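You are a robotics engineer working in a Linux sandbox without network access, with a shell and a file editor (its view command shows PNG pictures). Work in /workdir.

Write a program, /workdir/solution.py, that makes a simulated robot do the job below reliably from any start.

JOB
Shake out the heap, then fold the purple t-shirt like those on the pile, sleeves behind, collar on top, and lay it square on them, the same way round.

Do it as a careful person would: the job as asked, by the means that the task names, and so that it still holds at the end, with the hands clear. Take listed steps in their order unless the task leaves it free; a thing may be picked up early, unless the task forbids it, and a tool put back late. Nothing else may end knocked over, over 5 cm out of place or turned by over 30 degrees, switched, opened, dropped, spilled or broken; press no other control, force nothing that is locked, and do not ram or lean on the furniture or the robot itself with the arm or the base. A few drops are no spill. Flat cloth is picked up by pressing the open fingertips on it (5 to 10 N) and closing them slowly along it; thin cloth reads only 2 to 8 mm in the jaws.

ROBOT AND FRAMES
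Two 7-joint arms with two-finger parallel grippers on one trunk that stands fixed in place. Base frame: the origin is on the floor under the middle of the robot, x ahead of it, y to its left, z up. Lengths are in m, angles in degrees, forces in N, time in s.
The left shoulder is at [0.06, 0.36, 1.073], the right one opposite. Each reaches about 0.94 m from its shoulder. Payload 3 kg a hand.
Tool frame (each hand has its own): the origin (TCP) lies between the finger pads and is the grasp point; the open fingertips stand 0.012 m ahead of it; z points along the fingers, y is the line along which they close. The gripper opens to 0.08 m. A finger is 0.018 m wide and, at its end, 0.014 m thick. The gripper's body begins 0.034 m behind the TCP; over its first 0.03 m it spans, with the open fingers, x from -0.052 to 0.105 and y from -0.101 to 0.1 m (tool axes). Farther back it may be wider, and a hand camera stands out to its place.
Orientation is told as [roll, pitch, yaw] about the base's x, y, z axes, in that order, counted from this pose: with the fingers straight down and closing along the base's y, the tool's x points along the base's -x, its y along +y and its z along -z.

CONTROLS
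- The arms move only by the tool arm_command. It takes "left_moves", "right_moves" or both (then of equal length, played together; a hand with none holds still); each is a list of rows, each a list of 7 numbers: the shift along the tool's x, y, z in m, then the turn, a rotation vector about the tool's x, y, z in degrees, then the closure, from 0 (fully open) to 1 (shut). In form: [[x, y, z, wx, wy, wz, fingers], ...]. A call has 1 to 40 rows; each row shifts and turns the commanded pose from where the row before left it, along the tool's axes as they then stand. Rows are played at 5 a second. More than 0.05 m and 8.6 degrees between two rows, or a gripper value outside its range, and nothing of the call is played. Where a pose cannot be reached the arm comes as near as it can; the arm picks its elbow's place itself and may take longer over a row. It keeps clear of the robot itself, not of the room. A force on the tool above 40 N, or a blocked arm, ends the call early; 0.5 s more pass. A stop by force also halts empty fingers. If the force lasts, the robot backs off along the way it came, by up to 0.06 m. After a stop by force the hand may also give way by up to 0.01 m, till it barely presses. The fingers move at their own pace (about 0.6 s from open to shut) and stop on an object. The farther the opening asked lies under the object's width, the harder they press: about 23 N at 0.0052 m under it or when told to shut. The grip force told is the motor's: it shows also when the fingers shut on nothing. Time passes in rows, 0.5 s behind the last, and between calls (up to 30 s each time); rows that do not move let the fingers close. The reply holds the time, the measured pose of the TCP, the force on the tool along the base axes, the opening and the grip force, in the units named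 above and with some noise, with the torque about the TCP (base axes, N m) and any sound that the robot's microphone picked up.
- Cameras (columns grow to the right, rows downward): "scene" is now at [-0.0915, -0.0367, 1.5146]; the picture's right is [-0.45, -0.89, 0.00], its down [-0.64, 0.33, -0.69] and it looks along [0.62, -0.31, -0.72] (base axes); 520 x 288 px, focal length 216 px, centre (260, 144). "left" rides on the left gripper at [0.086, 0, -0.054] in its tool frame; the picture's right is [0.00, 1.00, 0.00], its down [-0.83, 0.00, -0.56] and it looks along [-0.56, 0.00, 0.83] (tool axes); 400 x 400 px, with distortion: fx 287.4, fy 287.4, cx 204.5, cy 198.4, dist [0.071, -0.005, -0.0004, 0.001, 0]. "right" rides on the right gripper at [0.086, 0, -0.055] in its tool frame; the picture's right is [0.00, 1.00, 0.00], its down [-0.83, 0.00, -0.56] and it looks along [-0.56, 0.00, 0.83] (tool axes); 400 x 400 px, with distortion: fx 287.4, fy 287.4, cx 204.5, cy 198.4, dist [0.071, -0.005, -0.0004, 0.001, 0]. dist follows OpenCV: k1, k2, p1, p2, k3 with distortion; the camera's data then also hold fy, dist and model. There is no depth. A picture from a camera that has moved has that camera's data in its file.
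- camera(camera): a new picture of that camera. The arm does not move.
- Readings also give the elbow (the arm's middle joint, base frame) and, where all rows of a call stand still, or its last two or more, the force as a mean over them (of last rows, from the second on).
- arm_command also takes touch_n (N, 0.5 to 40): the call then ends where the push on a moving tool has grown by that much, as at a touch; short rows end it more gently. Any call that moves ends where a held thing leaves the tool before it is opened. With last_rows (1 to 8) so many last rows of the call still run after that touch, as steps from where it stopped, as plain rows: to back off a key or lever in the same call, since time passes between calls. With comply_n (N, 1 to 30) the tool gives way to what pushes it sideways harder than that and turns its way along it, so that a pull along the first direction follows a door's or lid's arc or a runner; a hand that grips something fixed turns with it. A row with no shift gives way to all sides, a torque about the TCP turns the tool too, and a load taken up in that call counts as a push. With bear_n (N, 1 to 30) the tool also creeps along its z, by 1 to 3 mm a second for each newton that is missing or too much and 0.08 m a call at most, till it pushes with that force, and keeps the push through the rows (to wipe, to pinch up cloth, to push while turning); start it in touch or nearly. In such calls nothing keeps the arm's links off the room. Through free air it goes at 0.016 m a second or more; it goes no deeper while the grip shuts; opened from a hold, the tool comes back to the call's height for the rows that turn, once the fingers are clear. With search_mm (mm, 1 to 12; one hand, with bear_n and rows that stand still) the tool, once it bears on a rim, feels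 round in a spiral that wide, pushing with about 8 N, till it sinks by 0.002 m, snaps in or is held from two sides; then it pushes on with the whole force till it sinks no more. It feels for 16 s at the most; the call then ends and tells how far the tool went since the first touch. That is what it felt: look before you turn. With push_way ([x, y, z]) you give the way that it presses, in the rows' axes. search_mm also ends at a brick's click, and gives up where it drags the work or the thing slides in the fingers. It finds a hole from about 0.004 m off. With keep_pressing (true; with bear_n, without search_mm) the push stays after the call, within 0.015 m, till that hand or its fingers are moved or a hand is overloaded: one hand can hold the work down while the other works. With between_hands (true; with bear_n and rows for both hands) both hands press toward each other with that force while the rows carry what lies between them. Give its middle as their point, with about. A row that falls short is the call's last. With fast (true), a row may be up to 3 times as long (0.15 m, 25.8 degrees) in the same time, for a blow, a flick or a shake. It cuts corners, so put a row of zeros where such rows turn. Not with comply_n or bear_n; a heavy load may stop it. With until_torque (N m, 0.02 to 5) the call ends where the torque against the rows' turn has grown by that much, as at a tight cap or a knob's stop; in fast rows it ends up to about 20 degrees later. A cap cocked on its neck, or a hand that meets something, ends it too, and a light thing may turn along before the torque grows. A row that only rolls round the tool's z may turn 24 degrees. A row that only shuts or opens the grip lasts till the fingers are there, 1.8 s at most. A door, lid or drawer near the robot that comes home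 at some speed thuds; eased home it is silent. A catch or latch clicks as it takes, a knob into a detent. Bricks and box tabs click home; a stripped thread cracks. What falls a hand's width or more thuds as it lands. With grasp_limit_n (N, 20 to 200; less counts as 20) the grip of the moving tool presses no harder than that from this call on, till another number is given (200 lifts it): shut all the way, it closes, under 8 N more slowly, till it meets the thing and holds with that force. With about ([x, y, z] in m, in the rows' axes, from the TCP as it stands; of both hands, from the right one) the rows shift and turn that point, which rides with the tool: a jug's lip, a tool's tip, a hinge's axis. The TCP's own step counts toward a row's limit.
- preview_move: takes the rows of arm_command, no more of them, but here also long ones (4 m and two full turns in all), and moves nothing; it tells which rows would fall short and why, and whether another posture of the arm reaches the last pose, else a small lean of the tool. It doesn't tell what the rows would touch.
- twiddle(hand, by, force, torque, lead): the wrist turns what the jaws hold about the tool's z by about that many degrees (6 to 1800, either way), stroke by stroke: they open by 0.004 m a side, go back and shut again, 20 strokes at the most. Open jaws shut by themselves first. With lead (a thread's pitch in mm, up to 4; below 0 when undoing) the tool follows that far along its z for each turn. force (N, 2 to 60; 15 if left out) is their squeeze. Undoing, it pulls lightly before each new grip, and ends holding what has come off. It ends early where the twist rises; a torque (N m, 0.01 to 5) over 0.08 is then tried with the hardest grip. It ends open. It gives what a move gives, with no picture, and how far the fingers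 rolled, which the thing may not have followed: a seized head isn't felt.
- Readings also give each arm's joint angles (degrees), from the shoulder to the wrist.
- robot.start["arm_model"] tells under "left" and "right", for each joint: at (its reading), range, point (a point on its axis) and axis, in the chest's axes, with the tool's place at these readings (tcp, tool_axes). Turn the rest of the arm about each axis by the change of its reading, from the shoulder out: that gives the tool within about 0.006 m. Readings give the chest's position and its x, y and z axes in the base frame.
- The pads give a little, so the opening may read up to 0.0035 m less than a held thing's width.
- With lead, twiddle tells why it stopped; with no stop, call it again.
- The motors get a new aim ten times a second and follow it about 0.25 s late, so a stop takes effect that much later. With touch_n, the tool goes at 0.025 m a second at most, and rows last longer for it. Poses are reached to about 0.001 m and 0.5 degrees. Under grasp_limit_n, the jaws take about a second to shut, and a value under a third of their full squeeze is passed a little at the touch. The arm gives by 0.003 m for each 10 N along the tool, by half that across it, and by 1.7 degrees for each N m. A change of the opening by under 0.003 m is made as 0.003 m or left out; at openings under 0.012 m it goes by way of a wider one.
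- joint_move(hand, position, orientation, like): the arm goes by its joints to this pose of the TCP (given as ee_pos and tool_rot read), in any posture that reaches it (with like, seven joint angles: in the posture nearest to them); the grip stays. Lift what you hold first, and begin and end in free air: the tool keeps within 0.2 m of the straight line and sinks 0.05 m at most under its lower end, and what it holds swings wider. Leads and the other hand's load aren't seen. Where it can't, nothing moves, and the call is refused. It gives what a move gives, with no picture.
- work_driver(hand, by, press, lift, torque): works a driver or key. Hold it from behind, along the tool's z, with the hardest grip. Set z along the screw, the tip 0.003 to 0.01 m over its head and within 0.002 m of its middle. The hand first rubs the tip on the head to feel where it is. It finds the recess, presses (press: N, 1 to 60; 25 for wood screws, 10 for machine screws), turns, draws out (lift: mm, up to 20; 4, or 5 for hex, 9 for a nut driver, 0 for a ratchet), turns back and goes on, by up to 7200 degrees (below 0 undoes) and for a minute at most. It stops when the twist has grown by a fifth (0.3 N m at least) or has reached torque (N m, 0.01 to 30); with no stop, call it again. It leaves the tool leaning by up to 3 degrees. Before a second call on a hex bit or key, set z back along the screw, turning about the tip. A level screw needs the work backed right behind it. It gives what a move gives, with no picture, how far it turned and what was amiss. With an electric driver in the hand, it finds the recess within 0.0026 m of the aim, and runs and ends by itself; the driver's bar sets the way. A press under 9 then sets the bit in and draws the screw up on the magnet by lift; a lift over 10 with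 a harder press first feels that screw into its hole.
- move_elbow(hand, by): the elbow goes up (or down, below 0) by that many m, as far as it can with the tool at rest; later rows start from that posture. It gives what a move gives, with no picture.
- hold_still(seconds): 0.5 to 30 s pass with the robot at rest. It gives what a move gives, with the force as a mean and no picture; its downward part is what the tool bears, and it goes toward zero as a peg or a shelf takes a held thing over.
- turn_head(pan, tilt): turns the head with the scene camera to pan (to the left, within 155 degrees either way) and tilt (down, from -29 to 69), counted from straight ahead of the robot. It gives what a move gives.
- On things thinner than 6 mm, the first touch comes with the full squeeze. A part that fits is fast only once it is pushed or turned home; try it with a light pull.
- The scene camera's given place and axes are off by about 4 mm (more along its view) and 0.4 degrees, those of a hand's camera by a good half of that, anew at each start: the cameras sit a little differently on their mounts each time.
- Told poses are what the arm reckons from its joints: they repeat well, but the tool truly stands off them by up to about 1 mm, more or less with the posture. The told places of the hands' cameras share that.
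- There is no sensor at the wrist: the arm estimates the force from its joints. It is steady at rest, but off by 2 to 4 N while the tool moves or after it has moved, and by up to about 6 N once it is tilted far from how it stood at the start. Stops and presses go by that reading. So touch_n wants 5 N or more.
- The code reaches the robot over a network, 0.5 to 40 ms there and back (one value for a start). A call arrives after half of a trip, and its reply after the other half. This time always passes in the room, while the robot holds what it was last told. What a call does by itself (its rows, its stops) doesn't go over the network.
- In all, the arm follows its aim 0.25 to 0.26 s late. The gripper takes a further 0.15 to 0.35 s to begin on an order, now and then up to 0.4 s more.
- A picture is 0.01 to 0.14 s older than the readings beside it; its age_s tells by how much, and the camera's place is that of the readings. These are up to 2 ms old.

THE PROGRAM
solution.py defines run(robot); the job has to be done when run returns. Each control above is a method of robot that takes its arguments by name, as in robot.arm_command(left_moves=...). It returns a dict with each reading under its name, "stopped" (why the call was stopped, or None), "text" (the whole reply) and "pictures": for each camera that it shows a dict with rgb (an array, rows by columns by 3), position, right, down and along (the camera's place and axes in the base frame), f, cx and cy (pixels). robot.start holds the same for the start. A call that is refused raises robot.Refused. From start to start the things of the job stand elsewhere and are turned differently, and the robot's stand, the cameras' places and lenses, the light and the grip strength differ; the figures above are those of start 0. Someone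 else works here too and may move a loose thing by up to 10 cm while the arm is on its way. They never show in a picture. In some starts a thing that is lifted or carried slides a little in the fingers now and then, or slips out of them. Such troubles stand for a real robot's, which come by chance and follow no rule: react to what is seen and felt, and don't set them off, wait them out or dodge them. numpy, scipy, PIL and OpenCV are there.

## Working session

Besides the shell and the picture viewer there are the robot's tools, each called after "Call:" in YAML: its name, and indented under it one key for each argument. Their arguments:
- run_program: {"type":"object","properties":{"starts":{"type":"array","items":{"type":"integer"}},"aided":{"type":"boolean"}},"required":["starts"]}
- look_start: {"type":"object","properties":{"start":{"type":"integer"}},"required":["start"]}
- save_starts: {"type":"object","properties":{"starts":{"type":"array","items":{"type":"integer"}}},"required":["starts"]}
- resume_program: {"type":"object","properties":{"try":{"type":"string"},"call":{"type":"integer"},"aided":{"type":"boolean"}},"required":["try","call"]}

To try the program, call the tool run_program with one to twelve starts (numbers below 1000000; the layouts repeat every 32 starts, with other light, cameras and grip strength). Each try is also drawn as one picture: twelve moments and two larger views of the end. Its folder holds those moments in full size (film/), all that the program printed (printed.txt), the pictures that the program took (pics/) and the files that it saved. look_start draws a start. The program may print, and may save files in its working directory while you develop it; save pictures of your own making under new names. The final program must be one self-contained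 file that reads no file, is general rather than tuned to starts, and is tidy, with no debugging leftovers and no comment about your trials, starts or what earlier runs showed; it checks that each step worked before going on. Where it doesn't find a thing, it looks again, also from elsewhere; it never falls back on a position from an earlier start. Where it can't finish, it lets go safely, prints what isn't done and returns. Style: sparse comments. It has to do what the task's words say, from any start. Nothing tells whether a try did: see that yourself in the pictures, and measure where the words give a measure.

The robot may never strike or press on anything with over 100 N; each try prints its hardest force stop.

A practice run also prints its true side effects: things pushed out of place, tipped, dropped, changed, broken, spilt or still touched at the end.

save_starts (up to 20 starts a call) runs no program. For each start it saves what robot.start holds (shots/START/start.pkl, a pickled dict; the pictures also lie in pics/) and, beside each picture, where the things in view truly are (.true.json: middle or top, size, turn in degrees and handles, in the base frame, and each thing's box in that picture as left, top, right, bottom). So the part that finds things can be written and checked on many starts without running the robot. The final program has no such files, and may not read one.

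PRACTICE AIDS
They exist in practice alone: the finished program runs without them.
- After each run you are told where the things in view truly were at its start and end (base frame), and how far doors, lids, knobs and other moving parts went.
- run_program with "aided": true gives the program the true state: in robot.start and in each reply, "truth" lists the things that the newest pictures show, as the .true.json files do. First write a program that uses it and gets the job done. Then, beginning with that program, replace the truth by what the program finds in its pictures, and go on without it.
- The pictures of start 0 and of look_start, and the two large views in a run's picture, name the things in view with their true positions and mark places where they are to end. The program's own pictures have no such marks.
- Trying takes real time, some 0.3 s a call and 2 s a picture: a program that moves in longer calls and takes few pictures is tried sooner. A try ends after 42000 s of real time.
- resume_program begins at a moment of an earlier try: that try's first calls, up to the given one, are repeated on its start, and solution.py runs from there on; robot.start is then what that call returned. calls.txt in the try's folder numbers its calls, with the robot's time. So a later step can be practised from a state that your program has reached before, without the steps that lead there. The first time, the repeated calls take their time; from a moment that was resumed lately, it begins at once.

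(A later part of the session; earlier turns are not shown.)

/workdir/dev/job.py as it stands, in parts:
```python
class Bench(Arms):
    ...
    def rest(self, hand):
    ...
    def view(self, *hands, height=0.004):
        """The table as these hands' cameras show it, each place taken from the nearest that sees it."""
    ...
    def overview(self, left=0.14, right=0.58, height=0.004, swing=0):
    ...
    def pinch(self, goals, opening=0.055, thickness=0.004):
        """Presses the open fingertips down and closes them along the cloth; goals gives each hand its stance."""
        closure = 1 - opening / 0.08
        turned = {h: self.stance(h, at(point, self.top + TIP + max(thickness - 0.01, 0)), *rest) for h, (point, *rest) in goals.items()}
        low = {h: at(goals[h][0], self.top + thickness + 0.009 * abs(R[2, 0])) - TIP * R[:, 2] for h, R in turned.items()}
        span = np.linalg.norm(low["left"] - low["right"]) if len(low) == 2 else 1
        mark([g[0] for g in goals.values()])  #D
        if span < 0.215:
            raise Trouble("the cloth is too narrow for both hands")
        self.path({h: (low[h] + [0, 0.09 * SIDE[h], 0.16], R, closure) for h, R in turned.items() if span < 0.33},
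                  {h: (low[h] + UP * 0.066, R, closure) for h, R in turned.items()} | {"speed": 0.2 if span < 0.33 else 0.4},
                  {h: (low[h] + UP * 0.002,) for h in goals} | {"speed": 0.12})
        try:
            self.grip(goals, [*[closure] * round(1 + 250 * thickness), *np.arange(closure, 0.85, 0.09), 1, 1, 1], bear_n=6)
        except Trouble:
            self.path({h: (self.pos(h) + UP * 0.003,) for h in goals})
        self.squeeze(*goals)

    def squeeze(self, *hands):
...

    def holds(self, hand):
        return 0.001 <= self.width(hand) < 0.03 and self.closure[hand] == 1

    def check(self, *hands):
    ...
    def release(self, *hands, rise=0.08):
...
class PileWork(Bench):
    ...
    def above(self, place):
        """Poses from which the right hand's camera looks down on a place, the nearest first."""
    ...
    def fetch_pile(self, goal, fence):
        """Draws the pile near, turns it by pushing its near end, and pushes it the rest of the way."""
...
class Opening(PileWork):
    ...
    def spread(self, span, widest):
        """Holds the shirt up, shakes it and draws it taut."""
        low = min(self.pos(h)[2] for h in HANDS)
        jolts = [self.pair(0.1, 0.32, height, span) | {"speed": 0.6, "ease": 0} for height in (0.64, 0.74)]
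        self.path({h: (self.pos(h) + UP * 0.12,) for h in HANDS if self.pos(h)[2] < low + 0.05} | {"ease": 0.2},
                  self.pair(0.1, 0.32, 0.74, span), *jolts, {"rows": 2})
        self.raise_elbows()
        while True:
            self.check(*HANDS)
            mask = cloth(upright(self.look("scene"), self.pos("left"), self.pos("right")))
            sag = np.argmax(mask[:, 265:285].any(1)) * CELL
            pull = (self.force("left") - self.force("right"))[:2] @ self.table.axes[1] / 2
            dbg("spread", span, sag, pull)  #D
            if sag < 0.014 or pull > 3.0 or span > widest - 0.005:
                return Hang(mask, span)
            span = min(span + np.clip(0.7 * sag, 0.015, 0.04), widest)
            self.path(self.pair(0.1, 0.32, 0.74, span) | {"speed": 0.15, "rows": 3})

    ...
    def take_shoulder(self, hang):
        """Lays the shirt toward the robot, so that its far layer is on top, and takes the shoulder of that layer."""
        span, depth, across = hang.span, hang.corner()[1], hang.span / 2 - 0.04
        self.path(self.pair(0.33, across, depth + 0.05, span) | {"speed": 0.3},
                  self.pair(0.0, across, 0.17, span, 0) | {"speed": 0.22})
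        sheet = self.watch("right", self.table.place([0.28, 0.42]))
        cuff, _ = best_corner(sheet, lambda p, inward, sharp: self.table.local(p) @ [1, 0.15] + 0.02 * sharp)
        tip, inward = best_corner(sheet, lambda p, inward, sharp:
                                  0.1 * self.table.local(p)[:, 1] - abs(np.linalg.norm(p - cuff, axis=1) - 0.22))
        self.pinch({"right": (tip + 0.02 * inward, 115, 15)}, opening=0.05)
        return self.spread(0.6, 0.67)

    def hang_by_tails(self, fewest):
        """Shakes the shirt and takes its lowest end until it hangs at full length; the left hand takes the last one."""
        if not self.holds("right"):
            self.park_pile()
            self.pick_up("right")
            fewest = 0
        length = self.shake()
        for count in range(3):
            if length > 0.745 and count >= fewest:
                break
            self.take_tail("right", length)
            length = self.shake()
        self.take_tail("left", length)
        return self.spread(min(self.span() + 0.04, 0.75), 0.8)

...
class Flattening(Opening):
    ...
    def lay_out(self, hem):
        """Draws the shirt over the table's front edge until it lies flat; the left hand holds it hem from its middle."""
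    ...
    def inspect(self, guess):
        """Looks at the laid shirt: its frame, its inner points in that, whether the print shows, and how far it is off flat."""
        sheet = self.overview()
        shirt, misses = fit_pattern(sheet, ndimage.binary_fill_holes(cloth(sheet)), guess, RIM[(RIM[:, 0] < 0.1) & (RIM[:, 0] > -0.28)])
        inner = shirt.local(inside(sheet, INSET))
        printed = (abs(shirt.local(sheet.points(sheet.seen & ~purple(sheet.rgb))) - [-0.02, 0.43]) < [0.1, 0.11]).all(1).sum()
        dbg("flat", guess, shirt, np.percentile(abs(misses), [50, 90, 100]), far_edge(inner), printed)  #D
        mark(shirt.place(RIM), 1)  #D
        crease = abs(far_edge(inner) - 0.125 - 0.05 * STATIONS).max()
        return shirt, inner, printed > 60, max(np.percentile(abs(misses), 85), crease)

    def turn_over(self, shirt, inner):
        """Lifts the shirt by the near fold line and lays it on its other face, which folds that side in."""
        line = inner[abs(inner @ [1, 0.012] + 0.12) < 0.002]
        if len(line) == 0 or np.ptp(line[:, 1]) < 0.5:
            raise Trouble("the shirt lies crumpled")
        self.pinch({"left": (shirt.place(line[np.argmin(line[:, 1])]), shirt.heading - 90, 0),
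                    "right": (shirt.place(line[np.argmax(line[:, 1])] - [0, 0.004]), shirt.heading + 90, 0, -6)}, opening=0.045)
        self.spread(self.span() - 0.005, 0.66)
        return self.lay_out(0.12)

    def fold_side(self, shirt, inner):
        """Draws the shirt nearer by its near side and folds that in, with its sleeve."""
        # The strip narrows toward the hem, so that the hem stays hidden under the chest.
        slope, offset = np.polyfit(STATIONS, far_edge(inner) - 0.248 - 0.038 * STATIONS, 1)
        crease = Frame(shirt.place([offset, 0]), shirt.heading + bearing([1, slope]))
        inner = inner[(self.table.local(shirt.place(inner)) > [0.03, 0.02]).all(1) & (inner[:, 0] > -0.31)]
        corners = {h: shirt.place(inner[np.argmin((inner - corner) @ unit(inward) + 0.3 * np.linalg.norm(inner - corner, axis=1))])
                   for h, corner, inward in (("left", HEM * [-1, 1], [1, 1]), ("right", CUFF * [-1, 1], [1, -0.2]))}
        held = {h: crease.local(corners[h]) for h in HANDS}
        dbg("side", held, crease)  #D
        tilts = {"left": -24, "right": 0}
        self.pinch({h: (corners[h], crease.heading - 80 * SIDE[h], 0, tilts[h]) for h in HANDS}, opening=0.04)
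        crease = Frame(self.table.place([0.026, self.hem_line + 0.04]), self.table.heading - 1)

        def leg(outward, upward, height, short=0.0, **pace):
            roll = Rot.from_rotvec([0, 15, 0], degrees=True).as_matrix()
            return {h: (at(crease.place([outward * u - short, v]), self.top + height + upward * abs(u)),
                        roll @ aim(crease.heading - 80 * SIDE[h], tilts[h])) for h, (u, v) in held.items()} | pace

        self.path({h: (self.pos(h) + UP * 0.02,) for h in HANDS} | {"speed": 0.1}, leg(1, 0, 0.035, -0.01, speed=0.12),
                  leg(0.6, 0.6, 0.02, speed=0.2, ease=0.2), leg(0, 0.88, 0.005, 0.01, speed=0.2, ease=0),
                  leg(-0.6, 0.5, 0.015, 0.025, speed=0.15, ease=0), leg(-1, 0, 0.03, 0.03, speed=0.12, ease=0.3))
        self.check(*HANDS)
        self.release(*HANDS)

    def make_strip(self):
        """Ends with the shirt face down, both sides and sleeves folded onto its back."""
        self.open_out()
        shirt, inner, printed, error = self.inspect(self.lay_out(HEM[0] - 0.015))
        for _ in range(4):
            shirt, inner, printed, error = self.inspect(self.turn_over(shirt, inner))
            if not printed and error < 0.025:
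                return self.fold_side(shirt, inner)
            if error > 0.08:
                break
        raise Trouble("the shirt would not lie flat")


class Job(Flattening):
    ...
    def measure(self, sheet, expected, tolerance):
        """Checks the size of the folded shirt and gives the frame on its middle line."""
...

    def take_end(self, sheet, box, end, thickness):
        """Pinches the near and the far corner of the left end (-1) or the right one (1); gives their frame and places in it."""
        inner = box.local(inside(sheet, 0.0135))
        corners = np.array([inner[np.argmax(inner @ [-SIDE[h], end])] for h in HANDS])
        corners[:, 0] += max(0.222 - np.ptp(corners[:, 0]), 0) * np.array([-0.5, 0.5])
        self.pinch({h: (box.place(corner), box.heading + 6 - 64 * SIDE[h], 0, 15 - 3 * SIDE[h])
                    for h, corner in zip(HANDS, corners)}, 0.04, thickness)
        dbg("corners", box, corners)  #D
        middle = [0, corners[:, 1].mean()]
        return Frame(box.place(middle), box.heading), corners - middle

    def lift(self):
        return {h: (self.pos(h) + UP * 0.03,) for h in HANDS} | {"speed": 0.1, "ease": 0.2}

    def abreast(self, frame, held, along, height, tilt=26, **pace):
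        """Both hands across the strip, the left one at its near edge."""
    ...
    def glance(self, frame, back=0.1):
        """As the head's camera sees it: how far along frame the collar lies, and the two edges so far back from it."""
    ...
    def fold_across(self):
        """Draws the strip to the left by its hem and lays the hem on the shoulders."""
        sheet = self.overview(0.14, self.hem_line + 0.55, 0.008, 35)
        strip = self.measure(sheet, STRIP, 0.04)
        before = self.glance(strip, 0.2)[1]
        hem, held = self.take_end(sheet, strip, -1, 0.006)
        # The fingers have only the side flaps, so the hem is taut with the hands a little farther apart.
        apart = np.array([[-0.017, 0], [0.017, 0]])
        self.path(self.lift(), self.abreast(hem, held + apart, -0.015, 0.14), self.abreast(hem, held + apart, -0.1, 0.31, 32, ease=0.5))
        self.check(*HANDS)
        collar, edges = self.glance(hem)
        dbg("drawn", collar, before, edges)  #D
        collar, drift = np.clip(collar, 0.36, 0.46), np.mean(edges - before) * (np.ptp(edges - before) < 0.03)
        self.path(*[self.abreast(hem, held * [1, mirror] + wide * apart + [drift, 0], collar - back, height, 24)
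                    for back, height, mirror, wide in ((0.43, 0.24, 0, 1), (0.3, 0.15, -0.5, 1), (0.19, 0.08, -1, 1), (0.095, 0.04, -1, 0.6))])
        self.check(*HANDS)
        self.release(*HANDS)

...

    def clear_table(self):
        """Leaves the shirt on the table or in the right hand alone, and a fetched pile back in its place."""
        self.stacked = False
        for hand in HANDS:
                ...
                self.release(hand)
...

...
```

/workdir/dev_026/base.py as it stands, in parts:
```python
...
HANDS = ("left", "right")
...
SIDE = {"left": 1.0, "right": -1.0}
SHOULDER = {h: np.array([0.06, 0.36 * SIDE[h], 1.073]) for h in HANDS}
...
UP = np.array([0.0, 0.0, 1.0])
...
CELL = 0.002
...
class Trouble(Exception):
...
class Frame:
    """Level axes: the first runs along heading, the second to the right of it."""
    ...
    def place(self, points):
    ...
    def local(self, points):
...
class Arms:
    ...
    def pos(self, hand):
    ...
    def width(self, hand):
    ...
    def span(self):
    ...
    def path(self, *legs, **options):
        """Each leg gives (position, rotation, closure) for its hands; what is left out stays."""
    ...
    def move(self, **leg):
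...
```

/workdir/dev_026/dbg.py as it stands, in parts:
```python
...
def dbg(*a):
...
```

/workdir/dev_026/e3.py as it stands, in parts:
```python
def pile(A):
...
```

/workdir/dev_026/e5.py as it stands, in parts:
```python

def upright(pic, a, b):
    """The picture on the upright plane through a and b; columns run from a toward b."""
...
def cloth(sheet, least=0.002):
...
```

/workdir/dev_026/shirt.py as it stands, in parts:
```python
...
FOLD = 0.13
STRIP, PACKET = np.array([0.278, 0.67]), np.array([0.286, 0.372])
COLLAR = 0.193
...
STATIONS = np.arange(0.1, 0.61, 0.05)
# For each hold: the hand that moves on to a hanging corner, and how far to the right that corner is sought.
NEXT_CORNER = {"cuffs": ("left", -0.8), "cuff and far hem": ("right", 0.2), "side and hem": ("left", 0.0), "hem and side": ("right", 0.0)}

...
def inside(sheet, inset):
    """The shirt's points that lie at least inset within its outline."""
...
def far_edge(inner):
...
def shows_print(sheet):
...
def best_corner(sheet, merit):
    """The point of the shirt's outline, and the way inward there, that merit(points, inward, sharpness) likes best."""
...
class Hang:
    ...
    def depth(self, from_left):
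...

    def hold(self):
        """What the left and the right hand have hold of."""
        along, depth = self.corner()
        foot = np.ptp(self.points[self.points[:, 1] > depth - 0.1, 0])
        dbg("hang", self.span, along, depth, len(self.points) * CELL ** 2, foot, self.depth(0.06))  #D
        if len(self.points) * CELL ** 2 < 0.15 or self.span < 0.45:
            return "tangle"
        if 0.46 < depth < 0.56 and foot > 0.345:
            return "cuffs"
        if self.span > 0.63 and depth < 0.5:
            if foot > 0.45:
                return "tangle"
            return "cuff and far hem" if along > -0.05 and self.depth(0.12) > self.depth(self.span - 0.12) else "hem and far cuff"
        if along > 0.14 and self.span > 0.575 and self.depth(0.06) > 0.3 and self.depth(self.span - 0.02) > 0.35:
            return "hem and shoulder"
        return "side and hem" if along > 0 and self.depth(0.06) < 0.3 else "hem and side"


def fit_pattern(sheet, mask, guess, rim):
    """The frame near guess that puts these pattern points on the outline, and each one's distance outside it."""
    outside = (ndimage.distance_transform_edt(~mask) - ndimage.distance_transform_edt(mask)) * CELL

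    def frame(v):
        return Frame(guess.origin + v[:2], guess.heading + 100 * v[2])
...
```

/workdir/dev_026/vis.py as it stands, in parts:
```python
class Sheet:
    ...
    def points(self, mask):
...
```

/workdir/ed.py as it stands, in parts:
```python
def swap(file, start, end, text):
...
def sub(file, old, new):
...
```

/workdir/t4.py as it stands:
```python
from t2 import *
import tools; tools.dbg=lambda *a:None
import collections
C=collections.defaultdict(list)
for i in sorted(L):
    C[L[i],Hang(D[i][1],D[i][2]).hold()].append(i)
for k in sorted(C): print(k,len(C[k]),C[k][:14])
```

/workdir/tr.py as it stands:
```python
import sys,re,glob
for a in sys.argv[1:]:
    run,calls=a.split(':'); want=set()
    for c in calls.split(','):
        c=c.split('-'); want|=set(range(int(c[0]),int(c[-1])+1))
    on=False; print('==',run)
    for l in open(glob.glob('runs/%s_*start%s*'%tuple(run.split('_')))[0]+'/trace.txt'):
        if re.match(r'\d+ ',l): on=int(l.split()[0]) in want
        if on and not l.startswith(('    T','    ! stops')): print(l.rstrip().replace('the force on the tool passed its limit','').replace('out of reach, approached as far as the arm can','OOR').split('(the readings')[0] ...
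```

```bash
cd /workdir && grep -B0 -A2 'passed its limit' runs/026_start61/trace.txt | sed 's/ e \[.*//' | cut -c1-150; for a in 27:34-35 11:21-22 29:26 9:26; do python3 tr.py 024_$a | grep -v '^    l' | sed 's/ e \[.*//' | cut -c1-130; done; cat > /tmp/e.py <<'EOF'
from ed import *
swap(S,'    def hold(self):','def fit_pattern','''    def hold(self):
        """What the left and the right hand have hold of."""
        (along, depth), area = self.corner(), len(self.points) * CELL ** 2
        foot = np.ptp(self.points[self.points[:, 1] > depth - 0.1, 0])
        dbg("hang", self.span, along, depth, area, foot, self.depth(0.06))  #D
        if self.span < 0.5 and depth > 0.58 and foot > 0.28:
            return "hems"
        if area < 0.125 or self.span < 0.45:
            return "tangle"
        if 0.46 < depth < 0.56 and foot > (0.4 if self.span > 0.66 else 0.345):
            return "cuffs"
        if self.span > 0.63 and depth < 0.51:
            if foot > 0.45:
                return "tangle"
            if along > -0.06 and self.depth(0.12) > self.depth(self.span - 0.12):
                return "cuff and far hem"
            return "hem and far cuff" if area > 0.15 else "hem and side"
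        if along > 0.14 and self.span > 0.575 and self.depth(0.06) > 0.3 and self.depth(self.span - 0.02) > 0.35:
            return "hem and shoulder"
        return "side and hem" if along > 0 and self.depth(0.06) < 0.3 else "hem and side"


''')
swap(S,'NEXT_CORNER =','def upright','''NEXT_CORNER = {"cuffs": ("left", -0.8), "hems": ("right", 0.8), "cuff and far hem": ("right", 0.2),
               "side and hem": ("left", 0.0), "hem and side": ("right", 0.0)}


''')
sub(J,'length > 0.745 and','length > 0.72 and')
swap(J,'        self.squeeze(*goals)','    def holds(','''        if min(self.state[h + "_grip_force"] for h in goals) < 5:
            self.path({h: (self.pos(h) + UP * 0.008,) for h in goals} | {"rows": 4, "ease": 0})
        self.check(*goals)

''')
sub(J,'if self.pos(h)[2] < low + 0.05} | {"ease": 0.2}','if self.pos(h)[2] < low + 0.05} | {"speed": 0.22, "ease": 0.4}')
swap(J,'        cuff, _ = best_corner','    def hang_by_tails','''        cuff = best_corner(sheet, lambda p, inward, sharp: self.table.local(p) @ [1, 0.15] + 0.02 * sharp)
        shoulder = best_corner(sheet, lambda p, inward, sharp:
                               0.1 * self.table.local(p)[:, 1] - abs(np.linalg.norm(p - cuff[0], axis=1) - 0.22))
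        found = np.linalg.norm(shoulder[0] - cuff[0]) > 0.17 and shoulder[0][1] < cuff[0][1]
        tip, inward = shoulder if found else cuff
        self.pinch({"right": (tip + 0.02 * inward, 115, 15)}, opening=0.05)
        return self.spread(0.58, 0.67) if found else self.spread(0.5, 0.8)

''')
swap(J,'        line = inner[abs(inner @','        self.spread(self.span() - 0.005','''        line = inner[abs(inner @ [1, 0.02] + 0.113) < 0.002]
        if len(line) == 0 or np.ptp(line[:, 1]) < 0.5:
            raise Trouble("the shirt lies crumpled")
        hem, shoulder = line[np.argmin(line[:, 1])], line[np.argmax(line[:, 1])]
        self.pinch({"left": (shirt.place(hem + [0, 0.003]), shirt.heading - 90, 0),
                    "right": (shirt.place(shoulder - [0, 0.004]), shirt.heading + 90, 0, -6)}, opening=0.045)
        if self.width("left") < 0.0026:
            # With only one layer held, the hem would fall open.
            self.release("left", rise=0.03)
            self.pinch({"left": (shirt.place(hem + [0, 0.018]), shirt.heading - 90, 0)})
''')
sub(J,'return self.lay_out(0.12)','return self.lay_out(0.115)')
swap(J,'        crease = abs(far_edge','    def turn_over','''        return shirt, inner, printed > 60, np.percentile(abs(misses), 85)

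''')
sub(J,'''            if not printed and error < 0.025:
                return self.fold_side(shirt, inner)
            if error > 0.08:''','''            if not printed and max(error, *abs(far_edge(inner) - 0.128 - 0.062 * STATIONS)) < 0.025:
                return self.fold_side(shirt, inner)
            if error > 0.033:''')
sub(J,'- 0.248 - 0.038 * STATIONS','- 0.226 - 0.07 * STATIONS')
sub(J,'self.table.place([0.026, self.hem_line + 0.04]), self.table.heading - 1)','self.table.place([0.04, self.hem_line + 0.04]), self.table.heading - 2)')
swap(J,'    def take_end(','    def lift(','''    def take_end(self, sheet, box, end, thickness, outward=0.0, limit=1.0):
        """Pinches the near and the far corner of the left end (-1) or the right one (1); gives their frame and places in it."""
        inner = box.local(inside(sheet, 0.0135))
        corners = np.array([inner[np.argmax(inner @ [-SIDE[h], end] - (inner[:, 1] > limit))] for h in HANDS])
        corners[:, 0] += max(0.111 - np.ptp(corners[:, 0]) / 2, outward) * np.array([-1, 1])
        self.pinch({h: (box.place(corner), box.heading + 6 - 64 * SIDE[h], 0, 15 - 3 * SIDE[h])
                    for h, corner in zip(HANDS, corners)}, 0.04 + outward, thickness)
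        dbg("corners", box, corners)  #D
        middle = [0, corners[:, 1].mean()]
        return Frame(box.place(middle), box.heading), corners - middle

''')
swap(J,'        hem, held = self.take_end','    def clear_table(','''        hem, held = self.take_end(sheet, strip, -1, 0.006, 0.005)
        # The fingers have only the side flaps, so the hem is taut with the hands a little farther apart.
        apart = np.array([[-0.01, 0], [0.01, 0]])
        self.path(self.lift(), self.abreast(hem, held + apart, -0.015, 0.14), self.abreast(hem, held + apart, -0.1, 0.335, 32, ease=0.5))
        self.check(*HANDS)
        collar, edges = self.glance(hem)
        dbg("drawn", collar, before, edges)  #D
        collar, drift = np.clip(collar, 0.32, 0.44), 0.6 * np.mean(edges - before) * (np.ptp(edges - before) < 0.035)
        self.path(*[self.abreast(hem, held * [1, mirror] + wide * apart + [drift, 0], collar - back, height, 24)
                    for back, height, mirror, wide in ((0.39, 0.275, 0, 1), (0.26, 0.18, -0.5, 1), (0.14, 0.095, -1, 1), (0.04, 0.04, -1, 0.4))])
        self.check(*HANDS)
        self.release(*HANDS)

    def double_back(self):
        """Begins to roll the packet over: draws it left by its fold and lays that on the collar, whose frame it gives."""
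        sheet = self.overview(0.12, 0.5, 0.012, 35)
        fold, held = self.take_end(sheet, self.measure(sheet, [0.28, 0.335], 0.04), -1, 0.011)
        along = max(fold.local([self.table.place([0.16, -0.06]), [0.73, 0.19]])[:, 1])
        self.path(self.lift(), self.abreast(fold, held, -0.04, 0.11), self.abreast(fold, held, along, 0.195, 30, ease=0.5))
        self.check(*HANDS)
        collar = self.glance(fold)[0]
        dbg("drawn", collar - along)  #D
        collar = np.clip(collar, along + 0.16, along + 0.29)
        self.path(self.abreast(fold, held * [1, 0], collar - 0.14, 0.145), self.abreast(fold, held * [1, -1], collar - 0.03, 0.045, 22))
        self.check(*HANDS)
        self.release(*HANDS)
        return Frame(fold.place([0, collar]), fold.heading)

    def see_doubled(self, collar):
        """The doubled packet, the frame in the middle of its right edge, and where in that the final fold belongs."""
        sheet = self.overview(0.1, 0.48, 0.025, 35)
        middle = collar.local(self.measure(sheet, [0.28, 0.19], 0.05).origin)[0]
        across, along = collar.local(sheet.outline(cloth(sheet))).T
        left = np.median(along[(abs(across - middle) < 0.1) & (along < along.mean())])
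        return sheet, Frame(collar.place([middle, along.max()]), collar.heading), 0.33 + 2 * left - along.max()

    def stack(self, collar):
        """Brings the pile's collar up to the packet's and rolls the packet onto it."""
        edge = self.see_doubled(collar)[1]
        for skew in range(11):
            berth = Frame(edge.place([0, 0.008]), edge.heading - skew)
            if np.linalg.norm(berth.place([-0.125, 0.355]) - SHOULDER["left"][:2]) < 0.88:
                break
        goal = Frame(berth.place([0, COLLAR]), berth.heading + 90)
        dbg("berth", edge, skew, goal)  #D
        self.move(left=self.rest("left"))
        self.fetch_pile(goal, self.table.local(edge.origin)[1] - 0.012)
        sheet, edge, line = self.see_doubled(collar)
        dbg("roll", line)  #D
        held = self.take_end(sheet, edge, 1, 0.018, limit=max(line, -0.08))[1]
        berth = Frame(self.pile.place([COLLAR, 0]), self.pile.heading - 90)
        self.topped = True

        def leg(share, along, height, tilt, **pace):
            frame = Frame(edge.origin + share * (berth.origin - edge.origin), edge.heading + share * (berth.heading - edge.heading))
            return self.abreast(frame, (held - share * held.mean(0)) * [1, 1 - share], along, height, tilt, **pace)

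        self.path(self.lift(), leg(0, 0.03, 0.11, 20), leg(0.6, 0.19, 0.145, 26), leg(1, 0.3, 0.115, 22), leg(1, 0.355, 0.075, 18, ease=0.6))
        self.check(*HANDS)
        self.release(*HANDS)
        self.stacked = True

    def judge(self):
        """Checks the shirt's edges against those of the pile."""
        self.path({h: (self.pos(h) + [0, 0.09 * SIDE[h], 0.06],) for h in HANDS}, {"left": self.rest("left")},
                  {"right": (*next(self.above(self.pile.origin)), 0.0)})
        sheet = self.view("right", height=0.05)
        outline = Frame(self.pile.place([0.004, 0]), self.pile.heading - 90).local(sheet.outline(cloth(sheet)))
        beyond = np.c_[-outline, outline] - np.tile(PACKET / 2, 2)
        edges = np.array([np.percentile([-1, *beyond[beyond.argmax(1) == side, side]], 70) for side in range(4)])
        jut = (beyond.max(0) - np.maximum(edges, 0)).max()
        dbg("judge", edges, beyond.max(0), shows_print(sheet))  #D
        if max(*abs(edges), *abs(edges[:2] + edges[2:])) > 0.023 or jut > 0.015 or not shows_print(sheet):
            raise Trouble("the shirt does not lie neatly on the pile")

''')
sub(S,'np.array([0.286, 0.372])','np.array([0.28, 0.358])')
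EOF
PYTHONPATH=. python3 /tmp/e.py
./build.sh dev/x4.py; FLAT=0.749,0.06,-1,0.4569,0.1022,-2.5,0.7487 bash mk.sh 0 | head -4; grep '^#' mock/0/trace.txt | grep -v 'plan\|pile\|expect' | cut -c1-200 | tail -12; python3 t4.py | cut -c1-60
```

```text
164 324.2 push<fetch_pile<stack 10:36:26 stopped in row 31 (right hand): the force on the tool passed its limit at 40 N (the readings are from after t
    l [0.4898,0.157,1.042] [-0,-0,-50] F [0.4,0.7,0.6] w 0.08 0.0
    r [0.4678,-0.726,0.7621] [1,-7,24] F [-1.9,0,0] w 0.0798 0.1
== 024_27
34 76.3 drag<fetch_pile 07:30:28 stopped in row 4 (right hand): the force on the tool changed by as much as was asked; the command
    r [0.9338,-0.2839,0.8083] [0,36,-175] F [0.5,-1.2,1.3] w 0.0799 0.0
35 79.7 drag<fetch_pile 07:31:18 stopped in row 15 (right hand):  at 44 N 
    r [0.869,-0.2717,0.8057] [0,39,-175] F [2.4,0,5.8] w 0.0799 0.1
== 024_11
21 39.4 drag<fetch_pile 07:25:59 stopped in row 7 (right hand): the force on the tool changed by as much as was asked; the command
    r [0.8145,-0.7302,0.7989] [0,24,154] F [-1.2,0.5,1.3] w 0.0784 0.4
22 43.5 drag<fetch_pile 07:26:07 stopped in row 19 (right hand):  at 44 N 
    r [0.7278,-0.6247,0.7962] [0,26,154] F [-2.6,-2.7,4.8] w 0.0784 0.1
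== 024_29
26 52.3 push<fetch_pile 07:26:02 stopped in row 30 (right hand):  at 40 N 
    r [0.472,-0.7294,0.7606] [0,-7,24] F [-2.8,-0.6,-0.5] w 0.0796 0.0
== 024_9
26 54.3 push<fetch_pile 07:27:48 stopped in row 35 (right hand):  at 40 N 
    r [0.6122,-0.6765,0.7615] [0,-6,43] F [0.2,-0.3,0.8] w 0.0799 0.0
== 0
back: the shirt does not lie neatly on the pile
tidy: the pile is not in view
end 174.49999999999847 Frame([0.5707,-0.5141],36.0) ((0.709, -0.791), -4) [-0.063,-0.3428] [0.2872,0.0018]
# box Frame([0.5875,-0.2869],0.7) [0.2982,0.6482]
# corners Frame([0.6003,-0.2742],-1.9) [[-0.1127,-0.2829],[0.1093,-0.2997]]
# drawn 0.3658 [-0.127,0.137] [-0.1484,0.1455]
# box Frame([0.5924,-0.173],4.0) [0.2985,0.3354]
# corners Frame([0.5912,-0.1607],4.4) [[-0.1257,-0.1287],[0.1315,-0.1089]]
# drawn 0.2011
# box Frame([0.5731,0.0323],5.9) [0.3092,0.1644]
# berth Frame([0.5807,-0.0524],4.4) 3 Frame([0.586,-0.2533],91.4)
# box Frame([0.5765,0.036],4.4) [0.3003,0.1615]
# roll 0.0261
# corners Frame([0.5817,-0.0447],4.4) [[-0.1283,-0.0225],[0.124,-0.0433]]
# judge [0.0101,-1,-0.0027,0.0159] [0.0164,-0.078,0.022,0.0207] False
('CC', 'cuffs') 23 [0, 1, 2, 3, 4, 5, 7, 8, 9, 10, 11, 12, 1
('CHf', 'cuff and far hem') 13 [26, 29, 30, 33, 34, 35, 36, 
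('HCf', 'hem and far cuff') 17 [47, 48, 49, 50, 51, 52, 54, 
('HCn', 'cuffs') 2 [77, 79]
('HCn', 'hem and side') 13 [67, 68, 69, 70, 71, 72, 73, 74, 
('HCn', 'side and hem') 3 [81, 96, 103]
('HH', 'hems') 6 [85, 86, 87, 88, 89, 90]
('HN', 'hem and far cuff') 2 [91, 93]
('HN', 'hem and side') 1 [92]
('HN', 'tangle') 6 [95, 97, 98, 99, 100, 106]
('HS', 'hem and shoulder') 6 [82, 83, 101, 102, 104, 107]
('SH', 'hem and side') 1 [110]
('tangle', 'cuff and far hem') 2 [13, 38]
('tangle', 'hem and side') 3 [6, 27, 66]
('tangle', 'tangle') 14 [17, 28, 31, 32, 37, 40, 41, 53, 63,
```

```bash
cd /workdir && ls && cat build.sh && wc -l dev/*.py && cat dev/x6.py && cat dev/base.py
```

```text
__pycache__
build.sh
cls.py
dev
dev_023
dev_024
dev_026
ed.py
edges.py
feat.py
gaps.py
hang.py
ik.py
jaws.py
mk.sh
mock
mock.py
mont.py
ortho0.py
p1.py
pics
pinches.py
raw.py
runs
shots
show.py
solution.py
start0
story.py
swiv.py
t1.py
t2.py
t3.py
t4.py
t5.py
t6.py
tools.py
tr.py
vs.py
#!/bin/bash
cd /workdir
if [ "$1" = final ]; then cat dev/base.py dev/vis.py dev/shirt.py dev/pile.py dev/job.py | grep -v '#D$' > solution.py
else cat dev/base.py dev/vis.py dev/shirt.py dev/pile.py dev/job.py dev/dbg.py $1 > solution.py; fi
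python3 -m py_compile solution.py
   256 dev/base.py
   187 dev/base_old.py
    16 dev/col.py
    43 dev/dbg.py
    19 dev/e1.py
    59 dev/e2.py
    37 dev/e3.py
    12 dev/e4.py
   151 dev/e5.py
    31 dev/e6.py
   651 dev/job.py
   417 dev/job_old.py
    49 dev/pile.py
   110 dev/shirt.py
   103 dev/vis.py
    15 dev/x1.py
    37 dev/x2.py
    31 dev/x3.py
    23 dev/x4.py
    21 dev/x5.py
     3 dev/x6.py
  2271 total


PATIENCE = 170
import contextlib

import cv2
import numpy as np
from scipy import ndimage, optimize
from scipy.spatial.transform import Rotation as Rot

HANDS = ("left", "right")
OTHER = {"left": "right", "right": "left"}
SIDE = {"left": 1.0, "right": -1.0}
SHOULDER = {h: np.array([0.06, 0.36 * SIDE[h], 1.073]) for h in HANDS}
DOWN = np.diag([-1.0, 1.0, -1.0])
UP = np.array([0.0, 0.0, 1.0])
TIP = 0.012
CELL = 0.002
REACH = 0.695
PATIENCE = 1200
PILE = np.array([0.345, 0.275])
BEND = (300, 260)
PALM = np.array([(x, y, -0.034) for x, side in ((-0.052, 0.025), (-0.03, 0.101), (0.03, 0.101), (0.07, 0.025), (0.105, 0.025))
                 for y in np.linspace(-side, side, 9)])


class Trouble(Exception):
    pass


def unit(v):
    v = np.asarray(v, float)
    return v / (np.linalg.norm(v) + 1e-12)


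def at(xy, z):
    return np.array([xy[0], xy[1], z], float)


def way(degrees):
    return np.array([np.cos(np.radians(degrees)), np.sin(np.radians(degrees))])


def bearing(v):
    return float(np.degrees(np.arctan2(v[1], v[0])))


def wrap(degrees):
    return (degrees + 180.0) % 360.0 - 180.0


def rpy(roll=0, pitch=0, yaw=0):
    return Rot.from_euler("xyz", [roll, pitch, yaw], degrees=True).as_matrix() @ DOWN


def aim(heading, tilt=0.0, roll=0.0):
    """Fingers raised by tilt from straight down toward heading, then rolled about themselves."""
    return Rot.from_euler("zyz", [roll, -tilt, heading], degrees=True).as_matrix() @ DOWN


def azimuth(hand, p):
    return bearing(np.asarray(p)[:2] - SHOULDER[hand][:2])


def stretch(hand, p, R):
    """Distance from the shoulder to the wrist for this pose of the tool."""
    v = np.asarray(p) - 0.207 * R[..., 2] - SHOULDER[hand]
    along = np.sum(v * R[..., 2], -1)
    return np.hypot(along, np.sqrt(abs(np.sum(v * v, -1) - along ** 2)) - 0.088)


def lean(hand, p, R, reach=REACH):
    """R, leant outward from the shoulder as little as brings p within reach."""
    if stretch(hand, p, R) <= reach:
        return R
    axis = at(way(azimuth(hand, p) - 90), 0)
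    options = Rot.from_rotvec(np.radians(np.arange(110))[:, None] * axis).as_matrix() @ R
    lengths = stretch(hand, p, options)
    return options[np.argmax((lengths <= reach) | (np.diff(lengths, append=9) > -0.0003))]


def wrist_turn(hand, p, heading):
    """How far this heading turns the last joint from the middle of its range."""
    return wrap(heading - azimuth(hand, p) + 45 * SIDE[hand])


def to_angles(hand, p, R):
    """The swing of the fingers from straight down (two numbers) and their heading, unwrapped for the wrist."""
    swing = unit(np.cross(-UP, R[:, 2])) * np.degrees(np.arccos(np.clip(-R[2, 2], -1, 1)))
    heading = bearing(-Rot.from_rotvec(-swing, degrees=True).apply(R[:, 0]))
    return at(swing, wrist_turn(hand, p, heading) + azimuth(hand, p) - 45 * SIDE[hand])


def from_angles(angles):
    return Rot.from_rotvec(at(angles, 0), degrees=True).as_matrix() @ aim(angles[2])


class Frame:
    """Level axes: the first runs along heading, the second to the right of it."""

    def __init__(self, origin, heading):
        self.origin, self.heading = np.asarray(origin, float)[:2], heading
        self.axes = np.array([way(heading), way(heading - 90)])

    def place(self, points):
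        return self.origin + np.asarray(points, float) @ self.axes

    def local(self, points):
        return (np.asarray(points, float)[..., :2] - self.origin) @ self.axes.T


def project(pic, points):
    d = np.asarray(points, float) - pic["position"]
    z = np.maximum(d @ pic["along"], 1e-3)
    x, y = d @ pic["right"] / z, d @ pic["down"] / z
    if "dist" in pic:
        k1, k2, p1, p2, _ = pic["dist"]
        r = np.minimum(x * x + y * y, 3.0)
        k = 1 + k1 * r + k2 * r * r
        x, y = x * k + 2 * p1 * x * y + p2 * (r + 2 * x * x), y * k + p1 * (r + 2 * y * y) + 2 * p2 * x * y
    return np.stack([pic["cx"] + pic["f"] * x, pic["cy"] + pic.get("fy", pic["f"]) * y], -1)


def rays(pic, pixels):
    uv = np.asarray(pixels, float).reshape(-1, 1, 2)
    K = np.array([[pic["f"], 0, pic["cx"]], [0, pic.get("fy", pic["f"]), pic["cy"]], [0, 0, 1]])
    n = cv2.undistortPoints(uv, K, np.asarray(pic.get("dist", np.zeros(5)), float)).reshape(-1, 2)
    d = n[:, :1] * pic["right"] + n[:, 1:] * pic["down"] + pic["along"]
    return d / np.linalg.norm(d, axis=1, keepdims=True)


def on_plane(pic, pixels, point, normal=UP):
    d = rays(pic, pixels)
    return pic["position"] + d * (np.dot(point - pic["position"], normal) / (d @ normal))[:, None]


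def purple(rgb):
    r, g, b = np.moveaxis(cv2.GaussianBlur(rgb, (3, 3), 0).astype(np.float32) + 4, -1, 0)
    return (b > 1.13 * g) & (r > 0.98 * g) & (r < 1.15 * b)


def largest(mask):
    labels, n = ndimage.label(mask)
    if n == 0:
        return mask
    return labels == 1 + np.argmax(np.bincount(labels.ravel())[1:])


def pixels(mask):
    return np.argwhere(mask)[:, ::-1].astype(float)


class Arms:
    def __init__(self, robot):
        self.robot = robot
        self.state = dict(robot.start)
        self.closure = {h: 1.0 if self.width(h) < 0.025 else 1 - self.width(h) / 0.08 for h in HANDS}

    def note(self, reply):
        self.state.update(reply)
        return reply

    def pos(self, hand):
        return np.array(self.state[hand + "_ee_pos"], float)

    def rot(self, hand):
        return rpy(*self.state[hand + "_tool_rot"])

    def width(self, hand):
        return self.state[hand + "_width"]

    def span(self):
        return np.linalg.norm(self.pos("left") - self.pos("right"))

    def force(self, hand):
        return np.array(self.state[hand + "_contact_force"], float)

    def look(self, camera):
        pic = dict(self.note(self.robot.camera(camera=camera))["pictures"][camera])
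        if camera in HANDS:
            pic["fingers"] = finger_corners(self.pos(camera), self.rot(camera), self.width(camera))
        return pic

    def play(self, tracks, **options):
        """Plays a list of (position, rotation, closure) for each hand, five a second, and checks the arrival."""
        rows = {}
        for hand, track in tracks.items():
            p, R = self.pos(hand), self.rot(hand)
            rows[hand] = []
            for q, S, closure in track:
                turn = Rot.from_matrix(R.T @ S).as_rotvec(degrees=True)
                rows[hand].append([*map(float, R.T @ (q - p)), *map(float, turn), float(np.clip(closure, 0, 1))])
                if np.linalg.norm(q - p) > 0.049 or np.linalg.norm(turn) > 8.5:
                    options["fast"] = True
                p, R = q, S
                self.closure[hand] = closure
        for i in range(0, len(next(iter(rows.values()))), 40):
            reply = self.note(self.robot.arm_command(**{h + "_moves": r[i:i + 40] for h, r in rows.items()}, **options))
            if "touch_n" in options:
                return reply
            if reply["stopped"]:
                raise Trouble(reply["stopped"])
            for hand, track in tracks.items():
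                miss = self.pos(hand) - track[:i + 40][-1][0]
                if np.linalg.norm(miss) > (0.05 if "bear_n" in options else 0.025):
                    raise Trouble(f"the {hand} hand fell short")
        return reply

    def path(self, *legs, **options):
        """Each leg gives (position, rotation, closure) for its hands; what is left out stays."""
        hands = [h for h in HANDS if any(h in leg for leg in legs)]
        now = {h: (self.pos(h), self.rot(h), self.closure[h]) for h in hands}
        tracks = {h: [] for h in hands}
        for leg in legs:
            count, ends = leg.get("rows", 1), {}
            for h in hands:
                goal = [old if new is None else new for old, new in zip(now[h], [*leg.get(h, ()), None, None, None])]
                ends[h] = [np.r_[p, to_angles(h, p, R), c] for p, R, c in (now[h], goal)]
                change = ends[h][1] - ends[h][0]
                count = max(count, 5 * np.linalg.norm(change[:3]) / leg.get("speed", 0.4),
                            5 * np.linalg.norm(change[3:6]) / leg.get("spin", 75.0))
            share = np.linspace(0, 1, int(np.ceil(count)) + 1)[1:]
            eased = share - leg.get("ease", 0.6) * np.sin(2 * np.pi * share) / (2 * np.pi)
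            for h, (first, last) in ends.items():
                tracks[h] += [(v[:3], lean(h, v[:3], from_angles(v[3:6]), REACH + 0.012), v[6])
                              for v in first + eased[:, None] * (last - first)]
                now[h] = tracks[h][-1]
        return self.play(tracks, **options)

    def raise_elbows(self):
        """Brings back an elbow that has swung out to the side."""
        for hand in HANDS:
            wrist = self.pos(hand) - 0.207 * self.rot(hand)[:, 2]
            if abs((self.state[hand + "_elbow"] - SHOULDER[hand])[:2] @ way(azimuth(hand, wrist) + 90)) > 0.09:
                try:
                    self.note(self.robot.move_elbow(hand=hand, by=0.3))
                except self.robot.Refused:
                    dbg("elbow refused", sys.exc_info()[1])  #D
                    pass

    def unwind(self, hand, swing=0):
        """Gives an empty arm its plain posture back, the upper arm twisted outward by swing."""
        angles = self.state[hand + "_joint angles"]
        if abs(angles[2] - swing) > 22:
            like = [-SIDE[hand] * azimuth(hand, self.pos(hand)) - swing, 0, swing, angles[3], 0, *angles[5:]]
            try:
                self.note(self.robot.joint_move(hand=hand, position=self.state[hand + "_ee_pos"],
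                                                orientation=self.state[hand + "_tool_rot"], like=like))
            except self.robot.Refused:
                dbg("unwind refused", sys.exc_info()[1])  #D
                pass

    def move(self, **leg):
        return self.path(leg)

    def grip(self, hands, closures, **options):
        """Steps the fingers through the closures; the tool rocks a little so that no row waits for them."""
        return self.play({h: [(self.pos(h) + 0.001 * self.rot(h)[:, 0] * ((i + 1) % 2), self.rot(h), c)
                              for i, c in enumerate(closures)] for h in hands}, **options)
```

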